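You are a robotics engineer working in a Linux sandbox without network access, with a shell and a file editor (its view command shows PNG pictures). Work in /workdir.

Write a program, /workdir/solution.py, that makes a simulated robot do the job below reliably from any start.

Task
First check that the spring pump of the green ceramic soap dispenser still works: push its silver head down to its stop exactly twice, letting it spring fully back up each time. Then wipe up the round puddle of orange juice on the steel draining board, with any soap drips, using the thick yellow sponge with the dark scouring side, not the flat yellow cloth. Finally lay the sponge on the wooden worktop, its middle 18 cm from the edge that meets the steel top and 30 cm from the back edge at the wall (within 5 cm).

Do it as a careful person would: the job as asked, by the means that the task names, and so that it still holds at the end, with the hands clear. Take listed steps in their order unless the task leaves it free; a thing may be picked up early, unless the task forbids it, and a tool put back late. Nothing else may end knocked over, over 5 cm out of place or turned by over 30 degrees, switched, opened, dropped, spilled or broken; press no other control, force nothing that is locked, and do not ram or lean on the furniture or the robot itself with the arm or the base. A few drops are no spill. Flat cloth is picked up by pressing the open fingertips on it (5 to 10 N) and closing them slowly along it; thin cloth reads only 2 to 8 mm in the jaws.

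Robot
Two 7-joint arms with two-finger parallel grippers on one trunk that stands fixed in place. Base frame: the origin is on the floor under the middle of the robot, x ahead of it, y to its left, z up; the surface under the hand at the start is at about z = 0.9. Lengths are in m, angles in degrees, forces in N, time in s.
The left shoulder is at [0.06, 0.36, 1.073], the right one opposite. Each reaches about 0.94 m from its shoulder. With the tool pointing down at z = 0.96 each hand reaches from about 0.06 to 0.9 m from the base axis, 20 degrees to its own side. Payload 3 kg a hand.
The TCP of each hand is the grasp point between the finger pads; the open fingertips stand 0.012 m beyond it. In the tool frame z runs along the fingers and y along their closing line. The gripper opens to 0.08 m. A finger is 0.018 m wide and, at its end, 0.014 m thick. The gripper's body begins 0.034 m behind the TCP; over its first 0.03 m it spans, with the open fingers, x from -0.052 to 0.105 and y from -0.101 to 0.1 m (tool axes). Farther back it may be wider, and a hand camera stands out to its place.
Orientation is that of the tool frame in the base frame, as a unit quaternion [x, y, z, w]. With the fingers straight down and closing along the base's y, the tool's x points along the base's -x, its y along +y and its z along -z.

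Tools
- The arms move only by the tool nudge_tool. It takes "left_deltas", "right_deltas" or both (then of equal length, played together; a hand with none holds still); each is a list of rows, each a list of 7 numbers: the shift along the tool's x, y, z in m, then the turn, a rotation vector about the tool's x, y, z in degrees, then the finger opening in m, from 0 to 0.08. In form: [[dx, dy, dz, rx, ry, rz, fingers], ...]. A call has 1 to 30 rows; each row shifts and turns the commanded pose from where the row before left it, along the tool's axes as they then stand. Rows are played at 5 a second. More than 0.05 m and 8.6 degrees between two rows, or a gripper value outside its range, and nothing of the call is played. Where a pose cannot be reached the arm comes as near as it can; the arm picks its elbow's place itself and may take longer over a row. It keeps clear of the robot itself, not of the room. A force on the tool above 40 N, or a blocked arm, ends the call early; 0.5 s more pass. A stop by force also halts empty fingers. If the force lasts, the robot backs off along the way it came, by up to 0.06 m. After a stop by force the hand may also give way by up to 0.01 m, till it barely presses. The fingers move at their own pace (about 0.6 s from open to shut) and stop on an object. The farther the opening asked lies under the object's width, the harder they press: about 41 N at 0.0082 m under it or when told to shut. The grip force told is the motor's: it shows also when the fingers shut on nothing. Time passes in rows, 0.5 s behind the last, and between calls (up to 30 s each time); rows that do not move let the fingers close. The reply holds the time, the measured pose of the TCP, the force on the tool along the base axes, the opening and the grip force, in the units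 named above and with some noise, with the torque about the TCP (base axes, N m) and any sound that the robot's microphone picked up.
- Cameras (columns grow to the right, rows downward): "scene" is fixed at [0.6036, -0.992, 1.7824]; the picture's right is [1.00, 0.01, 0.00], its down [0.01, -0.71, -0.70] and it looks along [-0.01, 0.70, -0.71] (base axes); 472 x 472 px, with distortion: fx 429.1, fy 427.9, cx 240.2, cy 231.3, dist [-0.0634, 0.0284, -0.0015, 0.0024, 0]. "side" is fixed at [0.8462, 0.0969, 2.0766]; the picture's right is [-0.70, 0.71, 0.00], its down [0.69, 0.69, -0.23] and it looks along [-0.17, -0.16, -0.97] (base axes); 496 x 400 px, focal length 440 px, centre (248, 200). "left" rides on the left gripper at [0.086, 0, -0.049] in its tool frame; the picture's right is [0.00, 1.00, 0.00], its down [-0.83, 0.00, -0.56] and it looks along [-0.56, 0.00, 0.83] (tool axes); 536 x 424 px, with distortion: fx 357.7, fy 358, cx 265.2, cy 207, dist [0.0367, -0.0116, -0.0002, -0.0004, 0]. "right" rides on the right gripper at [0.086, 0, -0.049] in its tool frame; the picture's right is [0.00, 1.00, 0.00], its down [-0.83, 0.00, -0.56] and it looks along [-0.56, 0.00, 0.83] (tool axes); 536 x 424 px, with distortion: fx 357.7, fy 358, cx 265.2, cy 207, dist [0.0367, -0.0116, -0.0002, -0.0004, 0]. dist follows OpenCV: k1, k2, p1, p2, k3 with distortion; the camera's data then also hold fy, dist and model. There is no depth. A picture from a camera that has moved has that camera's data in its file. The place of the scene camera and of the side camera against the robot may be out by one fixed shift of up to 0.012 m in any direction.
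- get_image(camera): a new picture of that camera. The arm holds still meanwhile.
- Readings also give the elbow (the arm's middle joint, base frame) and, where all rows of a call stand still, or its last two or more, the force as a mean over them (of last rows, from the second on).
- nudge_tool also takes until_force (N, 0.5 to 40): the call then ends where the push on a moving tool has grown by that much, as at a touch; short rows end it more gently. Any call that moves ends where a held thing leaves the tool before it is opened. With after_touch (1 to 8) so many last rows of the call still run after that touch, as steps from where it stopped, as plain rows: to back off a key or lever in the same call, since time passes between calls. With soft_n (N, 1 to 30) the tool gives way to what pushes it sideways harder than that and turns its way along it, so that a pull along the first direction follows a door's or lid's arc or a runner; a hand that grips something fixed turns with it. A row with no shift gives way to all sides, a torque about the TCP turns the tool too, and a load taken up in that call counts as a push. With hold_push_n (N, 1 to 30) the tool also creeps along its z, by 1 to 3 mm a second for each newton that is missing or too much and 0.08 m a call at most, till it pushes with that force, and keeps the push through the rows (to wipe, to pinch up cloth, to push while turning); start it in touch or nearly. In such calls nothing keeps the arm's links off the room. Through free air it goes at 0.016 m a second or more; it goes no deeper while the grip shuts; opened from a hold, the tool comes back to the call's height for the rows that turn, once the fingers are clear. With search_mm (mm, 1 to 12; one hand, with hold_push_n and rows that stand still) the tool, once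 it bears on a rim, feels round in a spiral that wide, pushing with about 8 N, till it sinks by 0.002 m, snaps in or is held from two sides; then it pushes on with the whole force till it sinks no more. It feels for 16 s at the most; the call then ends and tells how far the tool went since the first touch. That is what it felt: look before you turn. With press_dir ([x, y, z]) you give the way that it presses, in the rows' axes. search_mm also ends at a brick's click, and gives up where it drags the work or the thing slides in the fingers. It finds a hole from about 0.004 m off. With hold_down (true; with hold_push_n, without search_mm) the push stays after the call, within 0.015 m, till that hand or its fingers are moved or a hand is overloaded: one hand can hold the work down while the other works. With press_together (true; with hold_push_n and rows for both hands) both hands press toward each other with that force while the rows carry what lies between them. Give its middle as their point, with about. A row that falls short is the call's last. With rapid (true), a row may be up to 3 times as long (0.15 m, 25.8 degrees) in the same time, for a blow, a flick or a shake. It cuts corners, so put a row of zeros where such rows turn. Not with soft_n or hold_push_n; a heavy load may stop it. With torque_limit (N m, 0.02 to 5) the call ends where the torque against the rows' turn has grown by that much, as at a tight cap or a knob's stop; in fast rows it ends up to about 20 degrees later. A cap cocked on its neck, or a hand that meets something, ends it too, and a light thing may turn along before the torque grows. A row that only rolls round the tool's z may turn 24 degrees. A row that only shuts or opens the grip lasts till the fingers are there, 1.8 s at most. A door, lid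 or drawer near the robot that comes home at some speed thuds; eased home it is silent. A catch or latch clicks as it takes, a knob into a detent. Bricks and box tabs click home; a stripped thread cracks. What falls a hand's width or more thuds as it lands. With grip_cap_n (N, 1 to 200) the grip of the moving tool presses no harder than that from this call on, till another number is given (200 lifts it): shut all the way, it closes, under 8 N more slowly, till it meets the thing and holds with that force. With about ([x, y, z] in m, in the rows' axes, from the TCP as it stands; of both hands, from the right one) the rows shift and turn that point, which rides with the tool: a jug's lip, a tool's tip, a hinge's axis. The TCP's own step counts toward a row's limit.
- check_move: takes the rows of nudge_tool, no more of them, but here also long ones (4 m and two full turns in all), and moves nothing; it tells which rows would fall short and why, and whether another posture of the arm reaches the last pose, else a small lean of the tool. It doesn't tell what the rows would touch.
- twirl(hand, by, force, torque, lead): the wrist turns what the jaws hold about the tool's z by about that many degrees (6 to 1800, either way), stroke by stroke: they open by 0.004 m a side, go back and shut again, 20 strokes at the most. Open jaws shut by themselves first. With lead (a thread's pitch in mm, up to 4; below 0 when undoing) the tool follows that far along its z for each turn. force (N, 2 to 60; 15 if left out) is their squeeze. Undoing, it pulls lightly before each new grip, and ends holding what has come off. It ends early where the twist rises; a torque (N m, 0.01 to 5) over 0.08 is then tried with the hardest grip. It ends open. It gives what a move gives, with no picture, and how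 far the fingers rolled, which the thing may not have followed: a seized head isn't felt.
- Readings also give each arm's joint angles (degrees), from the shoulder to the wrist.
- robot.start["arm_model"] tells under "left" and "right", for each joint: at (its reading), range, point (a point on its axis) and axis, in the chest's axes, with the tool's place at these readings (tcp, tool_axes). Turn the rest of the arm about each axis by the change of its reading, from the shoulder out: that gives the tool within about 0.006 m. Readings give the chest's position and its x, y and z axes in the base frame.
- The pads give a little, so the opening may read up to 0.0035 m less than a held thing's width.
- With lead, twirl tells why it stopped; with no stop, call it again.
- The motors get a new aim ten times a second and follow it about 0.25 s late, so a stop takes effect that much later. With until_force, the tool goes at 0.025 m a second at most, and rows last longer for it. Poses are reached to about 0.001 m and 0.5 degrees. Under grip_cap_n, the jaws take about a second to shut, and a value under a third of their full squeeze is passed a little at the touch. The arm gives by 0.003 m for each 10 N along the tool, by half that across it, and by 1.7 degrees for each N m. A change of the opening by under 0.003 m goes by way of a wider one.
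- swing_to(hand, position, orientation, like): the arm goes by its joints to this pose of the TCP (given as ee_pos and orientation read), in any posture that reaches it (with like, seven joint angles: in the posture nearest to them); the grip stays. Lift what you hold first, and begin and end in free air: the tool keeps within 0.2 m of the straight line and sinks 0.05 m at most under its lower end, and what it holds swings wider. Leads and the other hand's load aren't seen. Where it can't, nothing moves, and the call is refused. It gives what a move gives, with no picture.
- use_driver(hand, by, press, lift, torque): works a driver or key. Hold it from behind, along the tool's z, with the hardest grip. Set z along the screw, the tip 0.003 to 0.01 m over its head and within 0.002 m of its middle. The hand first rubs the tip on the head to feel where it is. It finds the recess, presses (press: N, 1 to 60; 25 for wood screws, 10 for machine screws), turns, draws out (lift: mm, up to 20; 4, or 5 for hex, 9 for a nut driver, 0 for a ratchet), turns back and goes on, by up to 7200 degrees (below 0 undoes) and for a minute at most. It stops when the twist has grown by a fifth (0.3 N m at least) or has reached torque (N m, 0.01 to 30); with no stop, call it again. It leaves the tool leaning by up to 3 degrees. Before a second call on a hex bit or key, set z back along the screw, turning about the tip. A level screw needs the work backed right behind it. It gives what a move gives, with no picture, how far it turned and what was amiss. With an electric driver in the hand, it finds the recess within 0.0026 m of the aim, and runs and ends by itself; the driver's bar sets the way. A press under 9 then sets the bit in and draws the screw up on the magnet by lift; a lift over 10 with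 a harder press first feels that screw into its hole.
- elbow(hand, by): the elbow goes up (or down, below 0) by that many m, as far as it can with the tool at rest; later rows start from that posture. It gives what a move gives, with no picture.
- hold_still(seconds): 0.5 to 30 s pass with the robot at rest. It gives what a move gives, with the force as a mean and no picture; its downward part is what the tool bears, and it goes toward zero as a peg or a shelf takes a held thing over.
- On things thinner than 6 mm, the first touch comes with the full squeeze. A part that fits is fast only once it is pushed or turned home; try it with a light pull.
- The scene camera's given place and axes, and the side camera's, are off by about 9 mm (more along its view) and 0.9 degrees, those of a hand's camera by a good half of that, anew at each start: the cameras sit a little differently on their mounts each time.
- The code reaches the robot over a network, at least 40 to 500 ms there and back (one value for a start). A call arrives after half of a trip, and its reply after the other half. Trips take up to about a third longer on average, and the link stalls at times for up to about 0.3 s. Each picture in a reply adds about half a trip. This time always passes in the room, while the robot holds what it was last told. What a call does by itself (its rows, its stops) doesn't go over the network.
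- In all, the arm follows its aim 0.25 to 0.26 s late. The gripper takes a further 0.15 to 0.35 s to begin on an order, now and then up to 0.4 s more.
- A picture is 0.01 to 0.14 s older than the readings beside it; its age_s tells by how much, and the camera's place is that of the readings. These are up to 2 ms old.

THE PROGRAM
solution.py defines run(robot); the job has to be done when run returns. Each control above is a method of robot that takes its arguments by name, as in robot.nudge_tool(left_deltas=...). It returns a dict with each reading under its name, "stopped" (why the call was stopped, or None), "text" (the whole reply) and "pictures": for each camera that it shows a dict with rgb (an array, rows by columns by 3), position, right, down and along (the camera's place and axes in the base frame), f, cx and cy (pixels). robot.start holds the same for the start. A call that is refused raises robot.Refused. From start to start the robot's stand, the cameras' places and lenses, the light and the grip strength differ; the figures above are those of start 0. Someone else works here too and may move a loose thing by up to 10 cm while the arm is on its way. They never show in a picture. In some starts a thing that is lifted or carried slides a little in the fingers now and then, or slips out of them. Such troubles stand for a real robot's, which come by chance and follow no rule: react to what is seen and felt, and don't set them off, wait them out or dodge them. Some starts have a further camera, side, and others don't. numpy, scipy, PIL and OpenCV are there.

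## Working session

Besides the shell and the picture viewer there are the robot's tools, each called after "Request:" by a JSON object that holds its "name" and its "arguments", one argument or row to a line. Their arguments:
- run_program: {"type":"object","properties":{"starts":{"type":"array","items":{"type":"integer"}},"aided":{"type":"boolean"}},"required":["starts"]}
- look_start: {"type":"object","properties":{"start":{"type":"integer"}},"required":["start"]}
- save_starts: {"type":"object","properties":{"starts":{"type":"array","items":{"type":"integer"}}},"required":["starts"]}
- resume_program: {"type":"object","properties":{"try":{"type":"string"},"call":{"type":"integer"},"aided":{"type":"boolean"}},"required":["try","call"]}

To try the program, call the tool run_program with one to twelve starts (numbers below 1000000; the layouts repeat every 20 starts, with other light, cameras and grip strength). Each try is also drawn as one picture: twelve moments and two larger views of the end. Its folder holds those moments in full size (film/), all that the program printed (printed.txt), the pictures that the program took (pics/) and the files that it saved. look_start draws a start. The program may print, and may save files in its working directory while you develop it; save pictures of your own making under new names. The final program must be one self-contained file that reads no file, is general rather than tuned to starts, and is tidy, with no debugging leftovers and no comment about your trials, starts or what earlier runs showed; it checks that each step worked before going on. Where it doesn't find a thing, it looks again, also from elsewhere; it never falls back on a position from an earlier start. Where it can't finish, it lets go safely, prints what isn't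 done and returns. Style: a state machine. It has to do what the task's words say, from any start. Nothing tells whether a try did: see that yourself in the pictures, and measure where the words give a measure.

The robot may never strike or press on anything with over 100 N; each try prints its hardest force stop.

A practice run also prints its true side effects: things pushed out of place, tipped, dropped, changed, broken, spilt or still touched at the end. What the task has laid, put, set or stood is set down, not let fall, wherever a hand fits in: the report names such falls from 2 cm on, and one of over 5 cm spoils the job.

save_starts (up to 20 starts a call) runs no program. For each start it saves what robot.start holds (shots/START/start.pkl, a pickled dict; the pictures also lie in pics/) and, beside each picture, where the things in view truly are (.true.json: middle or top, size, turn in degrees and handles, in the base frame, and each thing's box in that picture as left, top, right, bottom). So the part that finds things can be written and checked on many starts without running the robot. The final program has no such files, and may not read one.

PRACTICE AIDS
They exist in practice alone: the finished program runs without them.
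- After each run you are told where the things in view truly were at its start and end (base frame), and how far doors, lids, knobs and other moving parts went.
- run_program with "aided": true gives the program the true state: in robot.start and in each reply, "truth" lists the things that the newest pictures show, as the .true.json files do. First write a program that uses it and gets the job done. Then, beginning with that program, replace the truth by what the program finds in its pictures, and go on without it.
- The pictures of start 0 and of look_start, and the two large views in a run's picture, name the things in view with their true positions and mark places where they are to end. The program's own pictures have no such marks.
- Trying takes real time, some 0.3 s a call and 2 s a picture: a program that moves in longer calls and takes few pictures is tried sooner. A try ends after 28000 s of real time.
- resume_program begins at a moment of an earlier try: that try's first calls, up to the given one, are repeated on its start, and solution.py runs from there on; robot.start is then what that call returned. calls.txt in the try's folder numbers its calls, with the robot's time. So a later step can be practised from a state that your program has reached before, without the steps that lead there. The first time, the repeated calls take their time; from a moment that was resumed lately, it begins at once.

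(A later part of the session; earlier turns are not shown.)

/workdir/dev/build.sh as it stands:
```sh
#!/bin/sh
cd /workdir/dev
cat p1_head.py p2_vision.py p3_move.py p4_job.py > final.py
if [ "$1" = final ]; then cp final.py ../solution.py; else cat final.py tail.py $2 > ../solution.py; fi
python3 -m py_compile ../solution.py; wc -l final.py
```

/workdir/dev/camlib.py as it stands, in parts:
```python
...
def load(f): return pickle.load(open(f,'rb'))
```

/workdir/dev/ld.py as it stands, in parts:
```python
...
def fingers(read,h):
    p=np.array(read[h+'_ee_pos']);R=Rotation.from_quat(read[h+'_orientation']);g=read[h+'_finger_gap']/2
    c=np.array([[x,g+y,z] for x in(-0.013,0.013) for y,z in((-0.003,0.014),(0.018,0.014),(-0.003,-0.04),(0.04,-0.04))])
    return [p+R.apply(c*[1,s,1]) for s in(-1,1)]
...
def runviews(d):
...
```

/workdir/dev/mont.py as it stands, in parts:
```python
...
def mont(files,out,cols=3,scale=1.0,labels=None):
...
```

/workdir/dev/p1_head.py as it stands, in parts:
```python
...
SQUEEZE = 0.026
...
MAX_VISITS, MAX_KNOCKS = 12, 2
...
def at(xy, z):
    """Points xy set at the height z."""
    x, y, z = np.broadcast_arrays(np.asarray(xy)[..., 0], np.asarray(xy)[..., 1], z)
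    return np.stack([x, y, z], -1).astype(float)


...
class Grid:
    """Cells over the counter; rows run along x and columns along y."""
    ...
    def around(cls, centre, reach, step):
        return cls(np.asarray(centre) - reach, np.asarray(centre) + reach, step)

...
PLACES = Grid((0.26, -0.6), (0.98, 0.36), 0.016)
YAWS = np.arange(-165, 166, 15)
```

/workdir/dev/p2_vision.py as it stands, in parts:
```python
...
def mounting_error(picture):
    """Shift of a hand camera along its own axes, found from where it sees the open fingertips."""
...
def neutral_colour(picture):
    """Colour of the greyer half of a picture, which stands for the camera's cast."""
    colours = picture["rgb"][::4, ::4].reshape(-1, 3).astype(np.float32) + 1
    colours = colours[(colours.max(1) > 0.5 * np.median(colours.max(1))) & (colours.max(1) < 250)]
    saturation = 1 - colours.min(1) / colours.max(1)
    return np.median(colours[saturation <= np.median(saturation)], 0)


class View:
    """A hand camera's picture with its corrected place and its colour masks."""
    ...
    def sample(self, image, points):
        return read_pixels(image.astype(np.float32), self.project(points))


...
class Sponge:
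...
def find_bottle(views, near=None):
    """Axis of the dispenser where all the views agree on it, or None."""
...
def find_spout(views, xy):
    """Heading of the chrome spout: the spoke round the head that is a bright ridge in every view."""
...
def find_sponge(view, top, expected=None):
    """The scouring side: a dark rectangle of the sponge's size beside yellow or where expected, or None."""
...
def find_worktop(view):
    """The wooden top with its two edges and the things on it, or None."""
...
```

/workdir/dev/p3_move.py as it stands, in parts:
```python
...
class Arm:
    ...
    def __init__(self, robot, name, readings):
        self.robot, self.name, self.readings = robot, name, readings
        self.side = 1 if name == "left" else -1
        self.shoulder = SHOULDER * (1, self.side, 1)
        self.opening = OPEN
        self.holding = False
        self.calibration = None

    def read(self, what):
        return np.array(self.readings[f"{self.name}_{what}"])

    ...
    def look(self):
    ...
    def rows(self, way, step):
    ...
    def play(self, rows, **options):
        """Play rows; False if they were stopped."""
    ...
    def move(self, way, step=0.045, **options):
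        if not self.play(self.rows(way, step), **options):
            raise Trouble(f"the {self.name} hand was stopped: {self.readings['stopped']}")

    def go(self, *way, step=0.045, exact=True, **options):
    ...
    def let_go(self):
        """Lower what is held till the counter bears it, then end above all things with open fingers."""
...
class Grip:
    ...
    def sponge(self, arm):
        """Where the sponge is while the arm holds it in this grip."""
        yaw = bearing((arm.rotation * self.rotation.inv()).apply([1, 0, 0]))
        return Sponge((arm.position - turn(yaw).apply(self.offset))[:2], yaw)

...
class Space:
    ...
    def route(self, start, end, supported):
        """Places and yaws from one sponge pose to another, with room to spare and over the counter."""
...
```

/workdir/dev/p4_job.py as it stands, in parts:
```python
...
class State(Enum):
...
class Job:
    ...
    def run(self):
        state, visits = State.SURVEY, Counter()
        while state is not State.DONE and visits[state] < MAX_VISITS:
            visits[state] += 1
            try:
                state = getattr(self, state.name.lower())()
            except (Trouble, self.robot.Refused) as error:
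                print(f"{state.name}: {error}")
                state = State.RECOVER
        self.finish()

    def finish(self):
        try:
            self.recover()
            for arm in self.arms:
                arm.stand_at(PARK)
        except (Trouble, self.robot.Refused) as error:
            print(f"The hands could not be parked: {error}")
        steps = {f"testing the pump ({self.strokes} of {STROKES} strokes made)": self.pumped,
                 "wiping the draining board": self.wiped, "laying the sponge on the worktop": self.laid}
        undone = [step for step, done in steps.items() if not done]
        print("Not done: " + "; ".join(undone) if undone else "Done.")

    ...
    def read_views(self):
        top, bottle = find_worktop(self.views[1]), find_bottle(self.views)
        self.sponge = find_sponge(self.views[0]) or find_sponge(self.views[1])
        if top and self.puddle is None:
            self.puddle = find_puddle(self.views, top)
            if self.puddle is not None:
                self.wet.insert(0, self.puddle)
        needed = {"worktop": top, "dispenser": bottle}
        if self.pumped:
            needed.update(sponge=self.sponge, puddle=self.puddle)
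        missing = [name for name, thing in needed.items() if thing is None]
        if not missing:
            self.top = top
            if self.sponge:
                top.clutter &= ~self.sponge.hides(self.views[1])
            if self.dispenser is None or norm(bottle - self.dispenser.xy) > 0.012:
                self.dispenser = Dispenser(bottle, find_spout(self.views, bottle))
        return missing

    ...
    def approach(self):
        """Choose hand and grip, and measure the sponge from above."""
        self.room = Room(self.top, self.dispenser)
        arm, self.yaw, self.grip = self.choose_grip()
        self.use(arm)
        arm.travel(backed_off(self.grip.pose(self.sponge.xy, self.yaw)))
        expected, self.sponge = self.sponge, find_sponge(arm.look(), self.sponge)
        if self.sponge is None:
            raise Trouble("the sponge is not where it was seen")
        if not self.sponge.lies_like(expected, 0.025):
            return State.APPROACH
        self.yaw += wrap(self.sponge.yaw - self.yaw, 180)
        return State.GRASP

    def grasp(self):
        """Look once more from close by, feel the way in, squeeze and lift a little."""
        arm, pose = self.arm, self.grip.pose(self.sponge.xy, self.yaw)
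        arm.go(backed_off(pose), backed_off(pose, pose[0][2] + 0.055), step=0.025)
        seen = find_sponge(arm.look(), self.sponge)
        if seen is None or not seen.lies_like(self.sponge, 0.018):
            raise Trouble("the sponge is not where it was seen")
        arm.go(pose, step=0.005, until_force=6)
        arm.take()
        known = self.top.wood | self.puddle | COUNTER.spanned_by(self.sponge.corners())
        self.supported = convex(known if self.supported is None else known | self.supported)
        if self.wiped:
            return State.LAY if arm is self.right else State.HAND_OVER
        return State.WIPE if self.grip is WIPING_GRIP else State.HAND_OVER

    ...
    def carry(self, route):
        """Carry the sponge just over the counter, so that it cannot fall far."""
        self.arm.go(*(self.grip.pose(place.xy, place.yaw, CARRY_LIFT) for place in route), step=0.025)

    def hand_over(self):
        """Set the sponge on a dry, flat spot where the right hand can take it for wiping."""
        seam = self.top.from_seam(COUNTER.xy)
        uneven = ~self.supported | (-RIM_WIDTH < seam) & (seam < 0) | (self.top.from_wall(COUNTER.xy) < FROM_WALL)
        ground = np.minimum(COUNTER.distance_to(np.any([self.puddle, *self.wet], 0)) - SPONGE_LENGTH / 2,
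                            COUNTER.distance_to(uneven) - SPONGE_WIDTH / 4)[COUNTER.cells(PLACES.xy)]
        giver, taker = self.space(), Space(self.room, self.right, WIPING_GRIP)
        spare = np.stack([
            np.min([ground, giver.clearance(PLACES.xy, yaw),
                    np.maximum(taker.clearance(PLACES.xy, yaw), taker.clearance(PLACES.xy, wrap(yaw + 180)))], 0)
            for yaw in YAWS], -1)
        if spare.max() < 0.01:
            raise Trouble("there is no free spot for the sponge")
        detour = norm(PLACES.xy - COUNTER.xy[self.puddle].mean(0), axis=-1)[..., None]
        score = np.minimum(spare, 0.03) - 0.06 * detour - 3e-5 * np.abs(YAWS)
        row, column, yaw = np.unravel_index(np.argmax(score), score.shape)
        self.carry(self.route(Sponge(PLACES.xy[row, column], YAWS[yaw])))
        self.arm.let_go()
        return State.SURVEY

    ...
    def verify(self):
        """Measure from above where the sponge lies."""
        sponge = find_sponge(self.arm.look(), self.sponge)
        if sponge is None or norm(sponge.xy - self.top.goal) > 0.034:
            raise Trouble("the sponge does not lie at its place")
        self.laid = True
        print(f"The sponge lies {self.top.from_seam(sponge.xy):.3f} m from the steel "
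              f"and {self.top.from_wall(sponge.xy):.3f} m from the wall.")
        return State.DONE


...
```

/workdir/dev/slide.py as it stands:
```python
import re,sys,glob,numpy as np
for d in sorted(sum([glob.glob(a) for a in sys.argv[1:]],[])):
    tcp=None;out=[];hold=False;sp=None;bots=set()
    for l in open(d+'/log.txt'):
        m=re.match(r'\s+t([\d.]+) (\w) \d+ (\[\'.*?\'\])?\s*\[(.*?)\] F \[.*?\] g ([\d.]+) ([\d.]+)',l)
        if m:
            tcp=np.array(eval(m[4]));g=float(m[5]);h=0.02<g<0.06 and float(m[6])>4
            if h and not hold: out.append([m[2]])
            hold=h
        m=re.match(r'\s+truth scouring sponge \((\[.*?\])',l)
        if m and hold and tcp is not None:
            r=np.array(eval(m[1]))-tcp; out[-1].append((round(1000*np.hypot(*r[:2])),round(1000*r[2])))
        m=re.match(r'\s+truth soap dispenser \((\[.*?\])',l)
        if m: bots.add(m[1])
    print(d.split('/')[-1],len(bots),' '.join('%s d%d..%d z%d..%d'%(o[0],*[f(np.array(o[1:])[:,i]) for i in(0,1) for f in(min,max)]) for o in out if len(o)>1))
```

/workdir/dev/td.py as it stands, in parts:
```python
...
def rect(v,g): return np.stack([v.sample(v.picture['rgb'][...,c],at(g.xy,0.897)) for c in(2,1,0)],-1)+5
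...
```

```bash
cd /workdir/dev; for s in 15 17 50763; do grep -n "truth soap dispenser" ../runs/007_start$s/log.txt | cut -c1-70; done
python3 - <<'E'
p=open('p4_job.py').read()
def rep(a,b):
    global p
    assert p.count(a)==1,(p.count(a),a)
    p=p.replace(a,b)
rep("""        while state is not State.DONE and visits[state] < MAX_VISITS:
""","""        while (state is not State.DONE and visits[state] < MAX_VISITS
               and sum(arm.knocks for arm in self.arms) < MAX_KNOCKS):
""")
rep("""        for arm in self.arms:
            arm.let_go()
        return State.SURVEY
""","""        for arm in self.arms:
            if arm.opening == SQUEEZE:
                self.sponge = self.grip.sponge(arm)
            arm.let_go()
        return State.SURVEY
""")
rep("""        top, bottle = find_worktop(self.views[1]), find_bottle(self.views)
        self.sponge = find_sponge(self.views[0]) or find_sponge(self.views[1])
        if top and self.puddle is None:
""","""        top, bottle = find_worktop(self.views[1]), find_bottle(self.views)
        if top is None:
            return ["worktop"]
        found = (find_sponge(view, top, self.sponge) for view in self.views)
        self.sponge = next(filter(None, found), self.sponge)
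        if self.puddle is None:
""")
rep("""needed = {"worktop": top, "dispenser": bottle}""","""needed = {"dispenser": bottle}""")
rep("find_sponge(arm.look(), self.sponge)\n        if self.sponge is None","find_sponge(arm.look(), self.top, self.sponge)\n        if self.sponge is None")
rep("seen = find_sponge(arm.look(), self.sponge)","seen = find_sponge(arm.look(), self.top, self.sponge)")
rep("sponge = find_sponge(self.arm.look(), self.sponge)","sponge = find_sponge(self.arm.look(), self.top, self.sponge)")
rep("""        self.carry(self.route(Sponge(PLACES.xy[row, column], YAWS[yaw])))
""","""        self.sponge = Sponge(PLACES.xy[row, column], YAWS[yaw])
        self.carry(self.route(self.sponge))
""")
open('p4_job.py','w').write(p)
p=open('p3_move.py').read()
rep("""        self.calibration = None

""","""        self.calibration = None
        self.knocks = 0

""")
rep("""        if not self.play(self.rows(way, step), **options):
            raise""","""        if not self.play(self.rows(way, step), **options):
            self.knocks += "until_force" not in options
            raise""")
open('p3_move.py','w').write(p)
E
sh build.sh dev
```

```text
5:      truth soap dispenser ([0.545, 0.02, 0.96], None, None) 
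36:      truth soap dispenser ([0.546, 0.019, 0.96], None, None) 
39:      truth soap dispenser ([0.545, 0.02, 0.96], None, None) 
57:      truth soap dispenser ([0.546, 0.02, 0.96], None, None) 
5:      truth soap dispenser ([0.545, 0.02, 0.96], None, None) 
58:      truth soap dispenser ([0.545, 0.019, 0.96], None, None) 
61:      truth soap dispenser ([0.545, 0.02, 0.96], None, None) 
13:      truth soap dispenser ([0.595, 0.02, 0.96], None, None) 
58:      truth soap dispenser ([0.595, 0.019, 0.96], None, None) 
61:      truth soap dispenser ([0.595, 0.02, 0.96], None, None) 
991 final.py
```

Request:
{"name": "run_program", "arguments": {
  "starts": [16,1021,777,4094,31415,88888],
  "aided": true
}}

```text
start 16: the program ran to its end; ended at 193 s after 87 calls; force stops 0; side effects: none; picture: runs/008_start16/film.png
truly, at the start (base frame, m): soap pump middle [0.53, -0.03, 1.053], slid to -0.0 (shut 0.0, open 0.016); scouring sponge middle [0.807, 0.153, 0.924]; narrow wooden worktop top [0.57, -0.48, 0.9], turned -90.0 degrees; soap dispenser middle [0.545, -0.03, 0.96], turned -90.0 degrees; tumbler middle [0.47, -0.41, 0.946], turned -90.0 degrees
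truly, at the end (base frame, m): soap pump middle [0.53, -0.03, 1.053], slid to -0.0 (shut 0.0, open 0.016); scouring sponge middle [0.589, -0.317, 0.921]; narrow wooden worktop top [0.57, -0.48, 0.9], turned -90.0 degrees; tap spout middle [0.698, 0.498, 1.173], turned to 35.1 degrees (shut 35.0, open -45.0); mug middle [0.43, -0.57, 0.947], turned 150.0 degrees; tumbler middle [0.47, -0.41, 0.946], turned -90.0 degrees
truly, parts that move: soap pump slides from 0 (shut) to 16 (open) mm: -0 at the start, -0 to 16 on the way, -0 at the end; tap spout turns from 35 (shut) to -45 (open) degrees: 35.1 at the start, 35.1 to 35.1 on the way, 35.1 at the end; tap lever turns from 0 (shut) to 32 (open) degrees: 0 at the start, 0 to 0 on the way, 0 at the end; glass cleaner spray trigger turns from 0 (shut) to 20 (open) degrees: -0 at the start, -0 to -0 on the way, -0 at the end
The sponge lies 0.166 m from the steel and 0.302 m from the wall.
Done.

start 1021: the program ran to its end; ended at 214 s after 89 calls; force stops 0; side effects: none; picture: runs/008_start1021/film.png
truly, at the start (base frame, m): soap pump middle [0.53, -0.03, 1.053], slid to -0.0 (shut 0.0, open 0.016); scouring sponge middle [0.807, 0.153, 0.924]; narrow wooden worktop top [0.57, -0.48, 0.9], turned -90.0 degrees; soap dispenser middle [0.545, -0.03, 0.96], turned -90.0 degrees; tumbler middle [0.47, -0.41, 0.946], turned -90.0 degrees
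truly, at the end (base frame, m): soap pump middle [0.53, -0.03, 1.053], slid to -0.0 (shut 0.0, open 0.016); scouring sponge middle [0.605, -0.309, 0.921]; narrow wooden worktop top [0.57, -0.48, 0.9], turned -90.0 degrees; tap spout middle [0.698, 0.498, 1.173], turned to 35.1 degrees (shut 35.0, open -45.0); mug middle [0.43, -0.57, 0.947], turned 150.0 degrees; tumbler middle [0.47, -0.41, 0.946], turned -90.0 degrees
truly, parts that move: soap pump slides from 0 (shut) to 16 (open) mm: -0 at the start, -0 to 16 on the way, -0 at the end; tap spout turns from 35 (shut) to -45 (open) degrees: 35.1 at the start, 35.1 to 35.1 on the way, 35.1 at the end; tap lever turns from 0 (shut) to 32 (open) degrees: 0 at the start, 0 to 0 on the way, 0 at the end; glass cleaner spray trigger turns from 0 (shut) to 20 (open) degrees: -0 at the start, -0 to -0 on the way, -0 at the end
The sponge lies 0.159 m from the steel and 0.301 m from the wall.
Done.

start 777: the program ran to its end; ended at 208 s after 87 calls; force stops 0; side effects: none; picture: runs/008_start777/film.png
truly, at the start (base frame, m): soap pump middle [0.53, 0.02, 1.053], slid to -0.0 (shut 0.0, open 0.016); scouring sponge middle [0.807, 0.203, 0.924]; narrow wooden worktop top [0.57, -0.43, 0.9], turned -90.0 degrees; tumbler middle [0.47, -0.36, 0.946], turned -90.0 degrees; soap dispenser middle [0.545, 0.02, 0.96], turned -90.0 degrees; glass cleaner spray trigger middle [0.818, -0.528, 1.125], turned to -0.0 degrees (shut 0.0, open 20.0); tap spout middle [0.698, 0.548, 1.173], turned to 35.1 degrees (shut 35.0, open -45.0)
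truly, at the end (base frame, m): soap pump middle [0.53, 0.02, 1.053], slid to -0.0 (shut 0.0, open 0.016); scouring sponge middle [0.589, -0.265, 0.921]; narrow wooden worktop top [0.57, -0.43, 0.9], turned -90.0 degrees; tap spout middle [0.698, 0.548, 1.173], turned to 35.1 degrees (shut 35.0, open -45.0); mug middle [0.43, -0.52, 0.947], turned 150.0 degrees
truly, parts that move: soap pump slides from 0 (shut) to 16 (open) mm: -0 at the start, -0 to 16 on the way, -0 at the end; glass cleaner spray trigger turns from 0 (shut) to 20 (open) degrees: -0 at the start, -0 to -0 on the way, -0 at the end; tap spout turns from 35 (shut) to -45 (open) degrees: 35.1 at the start, 35.1 to 35.1 on the way, 35.1 at the end
The sponge lies 0.166 m from the steel and 0.301 m from the wall.
Done.

start 4094: the program ran to its end; ended at 198 s after 88 calls; force stops 0; side effects: none; picture: runs/008_start4094/film.png
truly, at the start (base frame, m): soap pump middle [0.53, -0.03, 1.053], slid to -0.0 (shut 0.0, open 0.016); scouring sponge middle [0.807, 0.153, 0.924]; narrow wooden worktop top [0.57, -0.48, 0.9], turned -90.0 degrees; tumbler middle [0.47, -0.41, 0.946], turned -90.0 degrees; soap dispenser middle [0.545, -0.03, 0.96], turned -90.0 degrees; tap spout middle [0.698, 0.498, 1.173], turned to 35.1 degrees (shut 35.0, open -45.0); sponge cloth middle [0.747, 0.129, 0.899]
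truly, at the end (base frame, m): soap pump middle [0.53, -0.03, 1.053], slid to -0.0 (shut 0.0, open 0.016); scouring sponge middle [0.602, -0.317, 0.921]; narrow wooden worktop top [0.57, -0.48, 0.9], turned -90.0 degrees; tap spout middle [0.698, 0.498, 1.173], turned to 35.1 degrees (shut 35.0, open -45.0); mug middle [0.43, -0.57, 0.947], turned 150.0 degrees; tumbler middle [0.47, -0.41, 0.946], turned -90.0 degrees
truly, parts that move: soap pump slides from 0 (shut) to 16 (open) mm: -0 at the start, -0 to 16 on the way, -0 at the end; tap spout turns from 35 (shut) to -45 (open) degrees: 35.1 at the start, 35.1 to 35.1 on the way, 35.1 at the end; tap mixer knob turns from 0 (shut) to 60 (open) degrees: 0 at the start, 0 to 0 on the way, 0 at the end
The sponge lies 0.167 m from the steel and 0.302 m from the wall.
Done.

start 31415: the program ran to its end; ended at 200 s after 85 calls; force stops 0; side effects: none; picture: runs/008_start31415/film.png
truly, at the start (base frame, m): soap pump middle [0.53, 0.02, 1.053], slid to -0.0 (shut 0.0, open 0.016); scouring sponge middle [0.807, 0.203, 0.924]; narrow wooden worktop top [0.57, -0.43, 0.9], turned -90.0 degrees; tumbler middle [0.47, -0.36, 0.946], turned -90.0 degrees; soap dispenser middle [0.545, 0.02, 0.96], turned -90.0 degrees
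truly, at the end (base frame, m): soap pump middle [0.53, 0.02, 1.053], slid to -0.0 (shut 0.0, open 0.016); scouring sponge middle [0.606, -0.262, 0.921]; narrow wooden worktop top [0.57, -0.43, 0.9], turned -90.0 degrees; tap spout middle [0.698, 0.548, 1.173], turned to 35.1 degrees (shut 35.0, open -45.0); mug middle [0.43, -0.52, 0.947], turned 150.0 degrees
truly, parts that move: soap pump slides from 0 (shut) to 16 (open) mm: -0 at the start, -0 to 16 on the way, -0 at the end; tap spout turns from 35 (shut) to -45 (open) degrees: 35.1 at the start, 35.1 to 35.1 on the way, 35.1 at the end
The sponge lies 0.164 m from the steel and 0.301 m from the wall.
Done.

start 88888: the program ran to its end; ended at 235 s after 92 calls; force stops 0; side effects: none; picture: runs/008_start88888/film.png
truly, at the start (base frame, m): soap pump middle [0.53, 0.02, 1.053], slid to -0.0 (shut 0.0, open 0.016); scouring sponge middle [0.807, 0.203, 0.924]; narrow wooden worktop top [0.57, -0.43, 0.9], turned -90.0 degrees; glass cleaner spray trigger middle [0.818, -0.528, 1.125], turned to -0.0 degrees (shut 0.0, open 20.0); tap spout middle [0.698, 0.548, 1.173], turned to 35.1 degrees (shut 35.0, open -45.0); tumbler middle [0.47, -0.36, 0.946], turned -90.0 degrees; soap dispenser middle [0.545, 0.02, 0.96], turned -90.0 degrees; dish brush middle [0.61, -0.46, 0.92], turned -78.0 degrees
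truly, at the end (base frame, m): soap pump middle [0.53, 0.019, 1.053], slid to -0.0 (shut 0.0, open 0.016); scouring sponge middle [0.606, -0.263, 0.921]; narrow wooden worktop top [0.57, -0.43, 0.9], turned -90.0 degrees; tap spout middle [0.698, 0.548, 1.173], turned to 35.1 degrees (shut 35.0, open -45.0); mug middle [0.43, -0.52, 0.947], turned 150.0 degrees
truly, parts that move: soap pump slides from 0 (shut) to 16 (open) mm: -0 at the start, -0 to 16 on the way, -0 at the end; glass cleaner spray trigger turns from 0 (shut) to 20 (open) degrees: -0 at the start, -0 to -0 on the way, -0 at the end; tap spout turns from 35 (shut) to -45 (open) degrees: 35.1 at the start, 35.1 to 35.1 on the way, 35.1 at the end
The sponge lies 0.165 m from the steel and 0.301 m from the wall.
Done.
```

```bash
cd /workdir/dev; cat td.py; cat mont.py; python3 slide.py '/workdir/runs/008*'; grep -c . ../runs/008_start88888/log.txt; grep "^[A-Z]" ../runs/008_start88888/log.txt | tr '\n' ' '; grep "look" ../runs/008_start88888/log.txt | tr '\n' ' '
```

```text
exec(open('/workdir/dev/ld.py').read())
def rect(v,g): return np.stack([v.sample(v.picture['rgb'][...,c],at(g.xy,0.897)) for c in(2,1,0)],-1)+5
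def diff(a,b,g):
    A,B=np.log(rect(a,g)),np.log(rect(b,g))
    s,_=cv2.phaseCorrelate(A.mean(2).astype(np.float64),B.mean(2).astype(np.float64),cv2.createHanningWindow(A.shape[:2],cv2.CV_64F))
    if np.abs(s).max()<8: A=ndimage.shift(A,(s[1],s[0],0),order=1,mode='nearest')
    D=cv2.GaussianBlur(B-A,(0,0),1.5); D-=np.median(D,(0,1))
    im=np.clip(128+D*1500,0,255).astype(np.uint8); im=np.ascontiguousarray(im)
    n=len(g.xy)//2
    for k in range(0,360,15): cv2.circle(im,(int(n+45.7*np.cos(np.radians(k))),int(n+45.7*np.sin(np.radians(k)))),1,(0,0,255),-1)
    cv2.circle(im,(n,n+110),54,(0,255,0),1)
    return im
if __name__=='__main__':
  ims=[]
  for d,o,pairs in (('11',(-.05,0),('02 09','01 08','02 15','01 12')),('12',(-.05,-.05),('02 09','01 08','01 12','01 12')),('13',(-.05,0),('02 09','01 08','02 39','01 42')),('14',(-.05,-.05),('02 09','01 08','01 12','01 12'))):
    V={n[1:]:v for n,h,v,T in runviews('/workdir/runs/006_start'+d)}
    g=Grid.around(np.add((0.518,0.02),o),0.091,0.0007)
    ims+=[diff(V[p[:2]],V[p[3:]],g) for p in pairs]
  mont(ims,'/workdir/view/m.png',4,1)
import sys,cv2,numpy as np
def mont(files,out,cols=3,scale=1.0,labels=None):
    ims=[cv2.imread(f) if isinstance(f,str) else f for f in files]
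    h=max(i.shape[0] for i in ims); w=max(i.shape[1] for i in ims)
    T=[]
    for k,i in enumerate(ims):
        c=np.zeros((h,w,3),np.uint8); c[:i.shape[0],:i.shape[1]]=i
        c=cv2.resize(c,None,fx=scale,fy=scale,interpolation=cv2.INTER_AREA if scale<1 else cv2.INTER_CUBIC)
        lab=labels[k] if labels else (files[k].split('/')[-1][:-4] if isinstance(files[k],str) else str(k))
        cv2.putText(c,str(lab),(3,14),0,0.5,(0,255,0),1); T.append(c)
    while len(T)%cols: T.append(T[0]*0)
    cv2.imwrite(out,np.vstack([np.hstack(T[r:r+cols]) for r in range(0,len(T),cols)]))
if __name__=='__main__':
    mont(sys.argv[4:],'/workdir/view/'+sys.argv[1]+'.png',int(sys.argv[2]),float(sys.argv[3]))
008_start1021 1 l d5..5 z-14..-12 r d2..5 z-10..-6 r d3..4 z-10..-9
008_start16 1 l d5..5 z-14..-11 r d8..11 z-10..-6 r d10..10 z-10..-8
008_start31415 1 l d4..5 z-13..-10 r d4..7 z-11..-6 r d5..5 z-10..-9
008_start4094 1 l d7..7 z-15..-12 r d4..7 z-10..-5 r d5..5 z-10..-9
008_start777 2 l d5..6 z-15..-12 r d6..8 z-11..-7 r d7..8 z-11..-10
008_start88888 2 l d6..6 z-15..-12 r d3..6 z-11..-6 r d4..5 z-11..-10
189
SURVEY AIM FEEL PUSH FEEL PUSH FEEL APPROACH GRASP HAND_OVER SURVEY APPROACH GRASP WIPE WIPE WIPE INSPECT LAY VERIFY RECOVER   look left 1   look right 2   look left 3   look left 4   look left 5   look left 6   look left 7   look left 8   look right 9   look right 10   look right 11   look left 12   look right 13 
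```

```bash
cd /workdir/dev; cat > soap.py <<'E'
import sys
__name__='x'
exec(open('/workdir/dev/td.py').read())
def diff(a,b,g):
    A,B=np.log(rect(a,g)),np.log(rect(b,g))
    s,_=cv2.phaseCorrelate(A.mean(2).astype(np.float64),B.mean(2).astype(np.float64),cv2.createHanningWindow(A.shape[:2],cv2.CV_64F))
    if np.abs(s).max()<8: A=ndimage.shift(A,(s[1],s[0],0),order=1,mode='nearest')
    D=cv2.GaussianBlur(B-A,(0,0),1.5); D-=np.median(D,(0,1))
    return np.clip(128+D*1500,0,255).astype(np.uint8)
ims=[];lab=[]
for d in sorted(sum([glob.glob(a) for a in sys.argv[1:]],[])):
    V=[(n,h,v) for n,h,v,T in runviews(d)]
    top=find_worktop(V[1][2]); b=find_bottle([V[0][2],V[1][2]])
    L=[v for n,h,v in V if h=='left' and norm(v.origin-V[0][2].origin)<0.01]
    g=Grid.around(b+(-0.105,0.02),0.10,0.0008)
    ims+=[diff(L[0],L[1],g),diff(L[0],L[-1],g),np.clip(rect(L[-1],g)*1.4,0,255).astype(np.uint8)]; s=d.split('start')[-1]; lab+=[s+' pumped','wiped','end']
mont(ims,'/workdir/view/m.png',6,0.85,lab)
E
python3 soap.py '/workdir/runs/008*'
```

```text
(no output)
```

View /workdir/view/m.png

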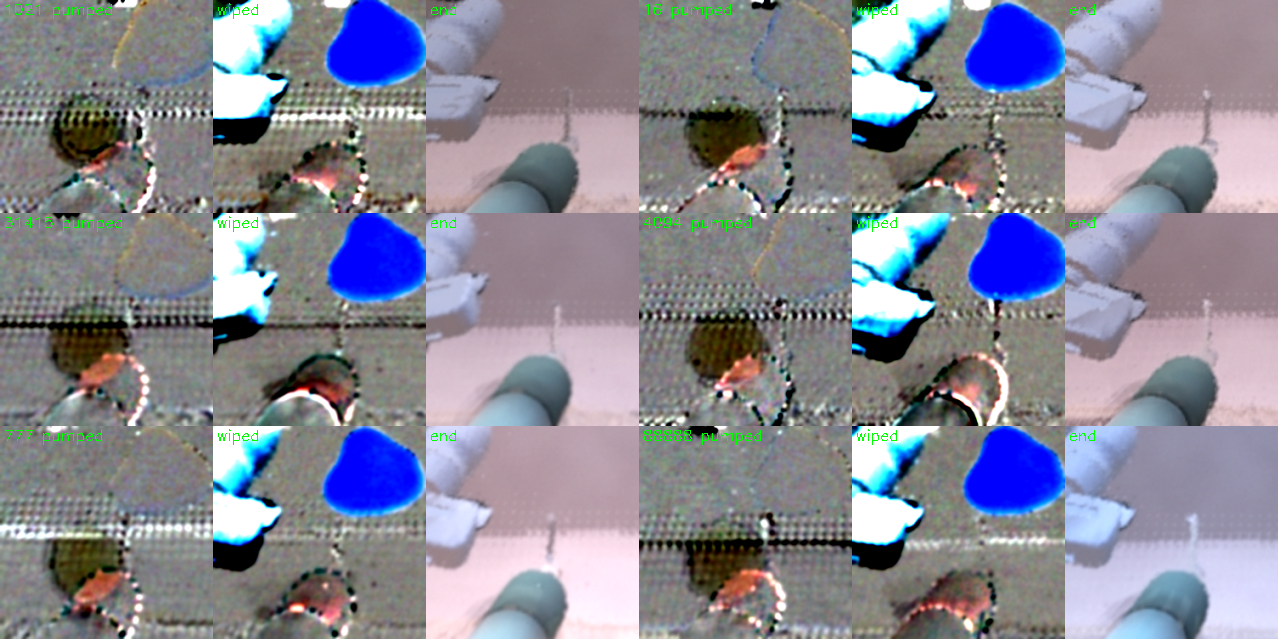

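Request:
{"name": "save_starts", "arguments": {
  "starts": [100,101,102,103,104,105,106,107,108,109,110,111,112,113,114,115,116,117,118,119]
}}

```text
shots/100: start.pkl, pics/000_scene.true.json, pics/000_right.true.json, pics/000_left.true.json, pics/000_side.true.json
shots/101: start.pkl, pics/000_scene.true.json, pics/000_right.true.json, pics/000_left.true.json, pics/000_side.true.json
shots/102: start.pkl, pics/000_scene.true.json, pics/000_right.true.json, pics/000_left.true.json, pics/000_side.true.json
shots/103: start.pkl, pics/000_scene.true.json, pics/000_right.true.json, pics/000_left.true.json, pics/000_side.true.json
shots/104: start.pkl, pics/000_scene.true.json, pics/000_right.true.json, pics/000_left.true.json, pics/000_side.true.json
shots/105: start.pkl, pics/000_scene.true.json, pics/000_right.true.json, pics/000_left.true.json, pics/000_side.true.json
shots/106: start.pkl, pics/000_scene.true.json, pics/000_right.true.json, pics/000_left.true.json, pics/000_side.true.json
shots/107: start.pkl, pics/000_scene.true.json, pics/000_right.true.json, pics/000_left.true.json, pics/000_side.true.json
shots/108: start.pkl, pics/000_scene.true.json, pics/000_right.true.json, pics/000_left.true.json, pics/000_side.true.json
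shots/109: start.pkl, pics/000_scene.true.json, pics/000_right.true.json, pics/000_left.true.json, pics/000_side.true.json
shots/110: start.pkl, pics/000_scene.true.json, pics/000_right.true.json, pics/000_left.true.json, pics/000_side.true.json
shots/111: start.pkl, pics/000_scene.true.json, pics/000_right.true.json, pics/000_left.true.json, pics/000_side.true.json
shots/112: start.pkl, pics/000_scene.true.json, pics/000_right.true.json, pics/000_left.true.json, pics/000_side.true.json
shots/113: start.pkl, pics/000_scene.true.json, pics/000_right.true.json, pics/000_left.true.json, pics/000_side.true.json
shots/114: start.pkl, pics/000_scene.true.json, pics/000_right.true.json, pics/000_left.true.json, pics/000_side.true.json
shots/115: start.pkl, pics/000_scene.true.json, pics/000_right.true.json, pics/000_left.true.json, pics/000_side.true.json
shots/116: start.pkl, pics/000_scene.true.json, pics/000_right.true.json, pics/000_left.true.json, pics/000_side.true.json
shots/117: start.pkl, pics/000_scene.true.json, pics/000_right.true.json, pics/000_left.true.json, pics/000_side.true.json
shots/118: start.pkl, pics/000_scene.true.json, pics/000_right.true.json, pics/000_left.true.json, pics/000_side.true.json
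shots/119: start.pkl, pics/000_scene.true.json, pics/000_right.true.json, pics/000_left.true.json, pics/000_side.true.json
```

Request:
{"name": "save_starts", "arguments": {
  "starts": [120,121,122,123,124,125,126,127,128,129,130,131,132,133,134,135,136,137,138,139]
}}

```text
shots/120: start.pkl, pics/000_scene.true.json, pics/000_right.true.json, pics/000_left.true.json, pics/000_side.true.json
shots/121: start.pkl, pics/000_scene.true.json, pics/000_right.true.json, pics/000_left.true.json, pics/000_side.true.json
shots/122: start.pkl, pics/000_scene.true.json, pics/000_right.true.json, pics/000_left.true.json, pics/000_side.true.json
shots/123: start.pkl, pics/000_scene.true.json, pics/000_right.true.json, pics/000_left.true.json, pics/000_side.true.json
shots/124: start.pkl, pics/000_scene.true.json, pics/000_right.true.json, pics/000_left.true.json, pics/000_side.true.json
shots/125: start.pkl, pics/000_scene.true.json, pics/000_right.true.json, pics/000_left.true.json, pics/000_side.true.json
shots/126: start.pkl, pics/000_scene.true.json, pics/000_right.true.json, pics/000_left.true.json, pics/000_side.true.json
shots/127: start.pkl, pics/000_scene.true.json, pics/000_right.true.json, pics/000_left.true.json, pics/000_side.true.json
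shots/128: start.pkl, pics/000_scene.true.json, pics/000_right.true.json, pics/000_left.true.json, pics/000_side.true.json
shots/129: start.pkl, pics/000_scene.true.json, pics/000_right.true.json, pics/000_left.true.json, pics/000_side.true.json
shots/130: start.pkl, pics/000_scene.true.json, pics/000_right.true.json, pics/000_left.true.json, pics/000_side.true.json
shots/131: start.pkl, pics/000_scene.true.json, pics/000_right.true.json, pics/000_left.true.json, pics/000_side.true.json
shots/132: start.pkl, pics/000_scene.true.json, pics/000_right.true.json, pics/000_left.true.json, pics/000_side.true.json
shots/133: start.pkl, pics/000_scene.true.json, pics/000_right.true.json, pics/000_left.true.json, pics/000_side.true.json
shots/134: start.pkl, pics/000_scene.true.json, pics/000_right.true.json, pics/000_left.true.json, pics/000_side.true.json
shots/135: start.pkl, pics/000_scene.true.json, pics/000_right.true.json, pics/000_left.true.json, pics/000_side.true.json
shots/136: start.pkl, pics/000_scene.true.json, pics/000_right.true.json, pics/000_left.true.json, pics/000_side.true.json
shots/137: start.pkl, pics/000_scene.true.json, pics/000_right.true.json, pics/000_left.true.json, pics/000_side.true.json
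shots/138: start.pkl, pics/000_scene.true.json, pics/000_right.true.json, pics/000_left.true.json, pics/000_side.true.json
shots/139: start.pkl, pics/000_scene.true.json, pics/000_right.true.json, pics/000_left.true.json, pics/000_side.true.json
```

Request:
{"name": "save_starts", "arguments": {
  "starts": [140,141,142,143,144,145,146,147,148,149,150,151,152,153,154,155,156,157,158,159]
}}

```text
shots/140: start.pkl, pics/000_scene.true.json, pics/000_right.true.json, pics/000_left.true.json, pics/000_side.true.json
shots/141: start.pkl, pics/000_scene.true.json, pics/000_right.true.json, pics/000_left.true.json, pics/000_side.true.json
shots/142: start.pkl, pics/000_scene.true.json, pics/000_right.true.json, pics/000_left.true.json, pics/000_side.true.json
shots/143: start.pkl, pics/000_scene.true.json, pics/000_right.true.json, pics/000_left.true.json, pics/000_side.true.json
shots/144: start.pkl, pics/000_scene.true.json, pics/000_right.true.json, pics/000_left.true.json, pics/000_side.true.json
shots/145: start.pkl, pics/000_scene.true.json, pics/000_right.true.json, pics/000_left.true.json, pics/000_side.true.json
shots/146: start.pkl, pics/000_scene.true.json, pics/000_right.true.json, pics/000_left.true.json, pics/000_side.true.json
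shots/147: start.pkl, pics/000_scene.true.json, pics/000_right.true.json, pics/000_left.true.json, pics/000_side.true.json
shots/148: start.pkl, pics/000_scene.true.json, pics/000_right.true.json, pics/000_left.true.json, pics/000_side.true.json
shots/149: start.pkl, pics/000_scene.true.json, pics/000_right.true.json, pics/000_left.true.json, pics/000_side.true.json
shots/150: start.pkl, pics/000_scene.true.json, pics/000_right.true.json, pics/000_left.true.json, pics/000_side.true.json
shots/151: start.pkl, pics/000_scene.true.json, pics/000_right.true.json, pics/000_left.true.json, pics/000_side.true.json
shots/152: start.pkl, pics/000_scene.true.json, pics/000_right.true.json, pics/000_left.true.json, pics/000_side.true.json
shots/153: start.pkl, pics/000_scene.true.json, pics/000_right.true.json, pics/000_left.true.json, pics/000_side.true.json
shots/154: start.pkl, pics/000_scene.true.json, pics/000_right.true.json, pics/000_left.true.json, pics/000_side.true.json
shots/155: start.pkl, pics/000_scene.true.json, pics/000_right.true.json, pics/000_left.true.json, pics/000_side.true.json
shots/156: start.pkl, pics/000_scene.true.json, pics/000_right.true.json, pics/000_left.true.json, pics/000_side.true.json
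shots/157: start.pkl, pics/000_scene.true.json, pics/000_right.true.json, pics/000_left.true.json, pics/000_side.true.json
shots/158: start.pkl, pics/000_scene.true.json, pics/000_right.true.json, pics/000_left.true.json, pics/000_side.true.json
shots/159: start.pkl, pics/000_scene.true.json, pics/000_right.true.json, pics/000_left.true.json, pics/000_side.true.json
```

```bash
cd /workdir/dev; cat > sv.py <<'E'
from ld import *
import json
np.set_printoptions(precision=0,suppress=True)
R=[];out=[]
for d in sorted(glob.glob('/workdir/shots/*'),key=lambda s:int(s.split('/')[-1])):
    S=pickle.load(open(d+'/start.pkl','rb'))
    T={}
    for f in glob.glob(d+'/pics/*.true.json'):
        j=json.load(open(f)); j=j['things'] if isinstance(j,dict) else j
        T.update({t['name']:t for t in j})
    sp=np.array(T['scouring sponge']['centre'][:2]); o=sp-[0.857,0.203]
    V=[];ms=[]
    for h in('left','right'):
        p=S['pictures'][h]; sh,m=mounting_error(p); ms.append(m)
        V.append(View(p,sh if m>0.5 else np.zeros(3),neutral_colour(p),fingers(S,h)))
    top=find_worktop(V[1]); b=find_bottle(V); s=find_sponge(V[0],top) if top else None
    e=[(top.goal-o-(0.65,-0.28))*1000 if top else None,(b-o-(0.595,0.02))*1000 if b is not None else None,(s.xy-sp)*1000 if s else None]
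    spo=find_spout(V,b) if b is not None else -1
    # darkness / orange margins
    spv=np.median(V[0].sample(V[0].value,at(Grid.around(sp,0.02,0.004).xy,0.939)))
    pud=Grid.around(o+(0.445,0.091),0.01,0.004).xy
    pv=[V[k].sample(V[k].orange,at(pud,0.9)).mean() for k in(0,1)]
    bad=any(x is None or norm(x)>l for x,l in zip(e,(14,7,14))) or abs(spo-180)>8 or min(ms)<0.6 or spv>0.33
    line=f"{d.split('/')[-1]} {o*100} m{ms[0]:.2f} {ms[1]:.2f} goal{e[0]} bot{e[1]} sp{e[2]} yaw{s.yaw if s else -1:.0f} spout{spo:.0f} spv{spv:.2f} pud{pv[0]:.1f} {pv[1]:.1f} clutter{top.clutter.sum() if top else 0}"
    if bad: print(line)
    out.append(line); R.append([norm(x) if x is not None else np.nan for x in e]+[spv*100,top.clutter.sum() if top else 0,spo])
R=np.array(R);print(len(R),np.nanmin(R,0),np.nanmedian(R,0),np.nanmax(R,0)); open('/tmp/sv.txt','w').write('\n'.join(out))
E
python3 sv.py
```

```text
1 [-5. -5.] m0.87 0.77 goal[ 1. -1.] bot[4. 2.] sp[ 8. -1.] yaw90 spout262 spv0.23 pud0.0 0.0 clutter1289
2 [-5.  0.] m0.73 0.92 goal[-6.  2.] bot[1. 7.] sp[7. 1.] yaw90 spout4 spv0.29 pud0.0 0.3 clutter1993
3 [0. 0.] m0.91 0.83 goal[-10.   1.] bot[2. 3.] sp[7. 0.] yaw92 spout344 spv0.24 pud0.0 1.0 clutter1352
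4 [-5. -5.] m0.91 0.86 goal[-6. -4.] botNone sp[ 5. -2.] yaw91 spout-1 spv0.22 pud0.0 0.0 clutter1250
5 [-5.  0.] m0.88 0.94 goal[-2. -2.] botNone sp[ 8. -3.] yaw92 spout-1 spv0.23 pud0.7 0.0 clutter1228
8 [-5.  0.] m0.87 0.87 goal[-2. -6.] botNone sp[ 3. -2.] yaw90 spout-1 spv0.23 pud0.0 0.0 clutter946
9 [0. 0.] m0.90 0.83 goal[-8. -2.] botNone sp[ 0. -5.] yaw90 spout-1 spv0.23 pud0.0 0.0 clutter865
10 [-5. -5.] m0.89 0.95 goal[1. 2.] botNone sp[ 2. -1.] yaw90 spout-1 spv0.23 pud0.0 0.0 clutter704
11 [-5.  0.] m0.89 0.83 goal[-6. -6.] botNone sp[ 9. -4.] yaw92 spout-1 spv0.23 pud0.0 0.0 clutter672
12 [-5. -5.] m0.72 0.75 goal[-6.  0.] bot[ 3. 11.] sp[8. 2.] yaw91 spout256 spv0.24 pud0.0 0.0 clutter761
13 [-5.  0.] m0.90 0.88 goal[6. 2.] bot[-1.  0.] sp[-1. -4.] yaw90 spout346 spv0.23 pud0.0 0.0 clutter866
14 [-5. -5.] m0.83 0.92 goal[-10.  -4.] botNone sp[2. 3.] yaw90 spout-1 spv0.23 pud0.0 0.0 clutter859
17 [-5.  0.] m0.92 0.94 goal[-6. -6.] botNone sp[1. 1.] yaw90 spout-1 spv0.23 pud0.0 0.0 clutter843
101 [-5. -5.] m0.88 0.92 goal[-2. -4.] botNone sp[ 9. -1.] yaw92 spout-1 spv0.24 pud0.0 0.0 clutter599
102 [-5.  0.] m0.92 0.91 goal[-2. -6.] botNone sp[ 4. -2.] yaw91 spout-1 spv0.24 pud0.0 0.0 clutter1266
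107 [-5. -5.] m0.88 0.89 goal[ 6. -8.] bot[ 4. -4.] sp[-2.  4.] yaw93 spout164 spv0.26 pud0.0 0.0 clutter796
108 [-5.  0.] m0.94 0.95 goal[-2. -2.] botNone sp[ 4. -2.] yaw90 spout-1 spv0.21 pud0.0 0.0 clutter1013
109 [0. 0.] m0.89 0.95 goal[ 8. -2.] bot[ 4. -4.] sp[ 9. -3.] yaw92 spout152 spv0.24 pud0.0 0.0 clutter1444
112 [-5. -5.] m0.86 0.89 goal[ 6. -4.] bot[ -1. -10.] sp[-2. -7.] yaw90 spout178 spv0.22 pud0.0 0.0 clutter962
114 [-5. -5.] m0.84 0.94 goal[-2. -4.] bot[ 11. -15.] sp[1. 0.] yaw90 spout156 spv0.23 pud0.0 0.0 clutter597
115 [-5.  0.] m0.76 0.94 goal[-10.  -2.] bot[ 4. 13.] sp[8. 1.] yaw90 spout270 spv0.23 pud0.0 0.0 clutter487
116 [-5. -5.] m0.81 0.95 goal[-2. -4.] bot[21. 27.] sp[7. 3.] yaw91 spout250 spv0.23 pud0.0 0.0 clutter793
118 [-5. -5.] m0.85 0.92 goal[ 2. -4.] bot[-1. -6.] sp[-7. -1.] yaw92 spout230 spv0.24 pud0.0 0.0 clutter1016
119 [-5.  0.] m0.88 0.94 goal[-6. -2.] bot[ 1. 11.] sp[-1. -5.] yaw90 spout138 spv0.22 pud0.0 0.0 clutter665
120 [0. 0.] m0.84 0.86 goal[-8. -6.] botNone sp[ 7. 11.] yaw90 spout-1 spv0.26 pud1.0 0.0 clutter1228
122 [-5.  0.] m0.89 0.94 goal[-2. -2.] botNone sp[-5.  2.] yaw90 spout-1 spv0.23 pud0.0 0.0 clutter610
123 [0. 0.] m0.90 0.92 goal[-4.  2.] botNone sp[ 5. -1.] yaw91 spout-1 spv0.24 pud0.0 0.0 clutter1274
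124 [-5. -5.] m0.84 0.87 goal[-10.   4.] bot[ 2. 10.] sp[ 0. -2.] yaw91 spout188 spv0.23 pud0.0 0.7 clutter1731
126 [0. 0.] m0.85 0.92 goal[12.  1.] bot[ 6. -5.] sp[9. 6.] yaw90 spout264 spv0.19 pud0.3 0.0 clutter2179
127 [-5. -5.] m0.85 0.93 goal[-6. -4.] bot[2. 5.] sp[10.  2.] yaw90 spout194 spv0.25 pud0.2 0.0 clutter761
128 [-5.  0.] m0.94 0.89 goal[-2. -2.] botNone sp[ 2. -2.] yaw90 spout-1 spv0.24 pud0.0 0.0 clutter705
129 [0. 0.] m0.89 0.96 goal[-4. -2.] bot[-1. -7.] sp[-2. -4.] yaw91 spout170 spv0.23 pud0.0 0.0 clutter1057
130 [-5. -5.] m0.86 0.88 goal[-2.  0.] bot[19. 25.] sp[1. 3.] yaw93 spout244 spv0.22 pud0.0 0.0 clutter1973
131 [-5.  0.] m0.91 0.92 goal[-6. -2.] botNone sp[-1.  4.] yaw90 spout-1 spv0.24 pud0.0 0.0 clutter623
133 [-5.  0.] m0.87 0.93 goal[-6. -2.] botNone sp[16.  0.] yaw90 spout-1 spv0.24 pud0.3 0.0 clutter462
134 [-5. -5.] m0.81 0.91 goal[ 2. -8.] bot[ 1. -6.] sp[-1. -3.] yaw90 spout164 spv0.23 pud0.0 0.0 clutter587
135 [-5.  0.] m0.92 0.94 goal[-2.  2.] botNone sp[ 5. -2.] yaw91 spout-1 spv0.25 pud0.0 0.0 clutter1311
136 [-5. -5.] m0.92 0.83 goal[-6.  0.] botNone sp[4. 0.] yaw90 spout-1 spv0.24 pud0.0 0.0 clutter706
139 [-5.  0.] m0.90 0.93 goal[-6.  2.] bot[  0. -15.] sp[ 3. -6.] yaw92 spout318 spv0.22 pud0.0 0.0 clutter1221
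140 [0. 0.] m0.85 0.82 goal[-4.  5.] bot[-1.  0.] sp[9. 6.] yaw92 spout152 spv0.25 pud1.0 0.0 clutter1419
142 [-5.  0.] m0.89 0.95 goal[-14.  -6.] bot[-4. -3.] sp[ 0. -3.] yaw92 spout180 spv0.23 pud0.0 0.0 clutter938
144 [-5. -5.] m0.89 0.77 goal[2. 0.] bot[-1. -1.] sp[4. 1.] yaw90 spout262 spv0.24 pud0.0 0.0 clutter1345
145 [-5.  0.] m0.90 0.89 goal[-2.  2.] bot[-2.  4.] sp[ 6. -1.] yaw90 spout354 spv0.25 pud0.0 0.3 clutter1450
146 [0. 0.] m0.79 0.77 goal[-8. -2.] bot[4. 8.] sp[ 8. -2.] yaw94 spout130 spv0.24 pud0.0 0.0 clutter1582
147 [-5. -5.] m0.89 0.87 goal[-2.  4.] bot[0. 2.] sp[12. -0.] yaw91 spout192 spv0.23 pud0.0 0.0 clutter1287
148 [-5.  0.] m0.91 0.94 goal[-6.  2.] botNone sp[ 0. -1.] yaw91 spout-1 spv0.23 pud0.0 0.0 clutter1246
150 [-5. -5.] m0.86 0.95 goal[ 6. -4.] bot[1. 4.] sp[5. 1.] yaw90 spout352 spv0.25 pud0.0 0.0 clutter702
151 [-5.  0.] m0.72 0.93 goal[-2. -6.] botNone sp[ 3. -1.] yaw90 spout-1 spv0.24 pud0.0 0.0 clutter868
152 [-5. -5.] m0.85 0.90 goal[-6.  0.] bot[1. 6.] sp[12.  2.] yaw90 spout192 spv0.23 pud0.0 0.0 clutter811
153 [-5.  0.] m0.88 0.90 goal[ -2. -10.] botNone sp[ 7. -5.] yaw90 spout-1 spv0.23 pud0.0 0.0 clutter612
154 [-5. -5.] m0.88 0.85 goal[-6.  0.] bot[ 5. -7.] sp[ 7. -1.] yaw91 spout142 spv0.22 pud0.0 0.0 clutter833
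156 [-5. -5.] m0.86 0.93 goal[-6.  0.] botNone sp[ 9. -1.] yaw90 spout-1 spv0.25 pud0.3 0.0 clutter695
157 [-5.  0.] m0.92 0.94 goal[ 6. -2.] bot[ 3. -1.] sp[8. 1.] yaw92 spout156 spv0.24 pud0.0 0.0 clutter465
159 [-5.  0.] m0.90 0.92 goal[-6. -6.] botNone sp[-3. -3.] yaw90 spout-1 spv0.23 pud0.0 0.0 clutter298
80 [  2.   0.   1.  19. 298.  -1.] [  6.   4.   6.  23. 954. 179.] [  15.   34.   16.   29. 2179.  354.]
```

```bash
cd /workdir; F=""; for s in 3 116 123 144 150 159; do F="$F shots/$s/pics/000_left.png shots/$s/pics/000_right.png"; done; python3 dev/mont.py a 4 0.55 $F
```

```text
(no output)
```

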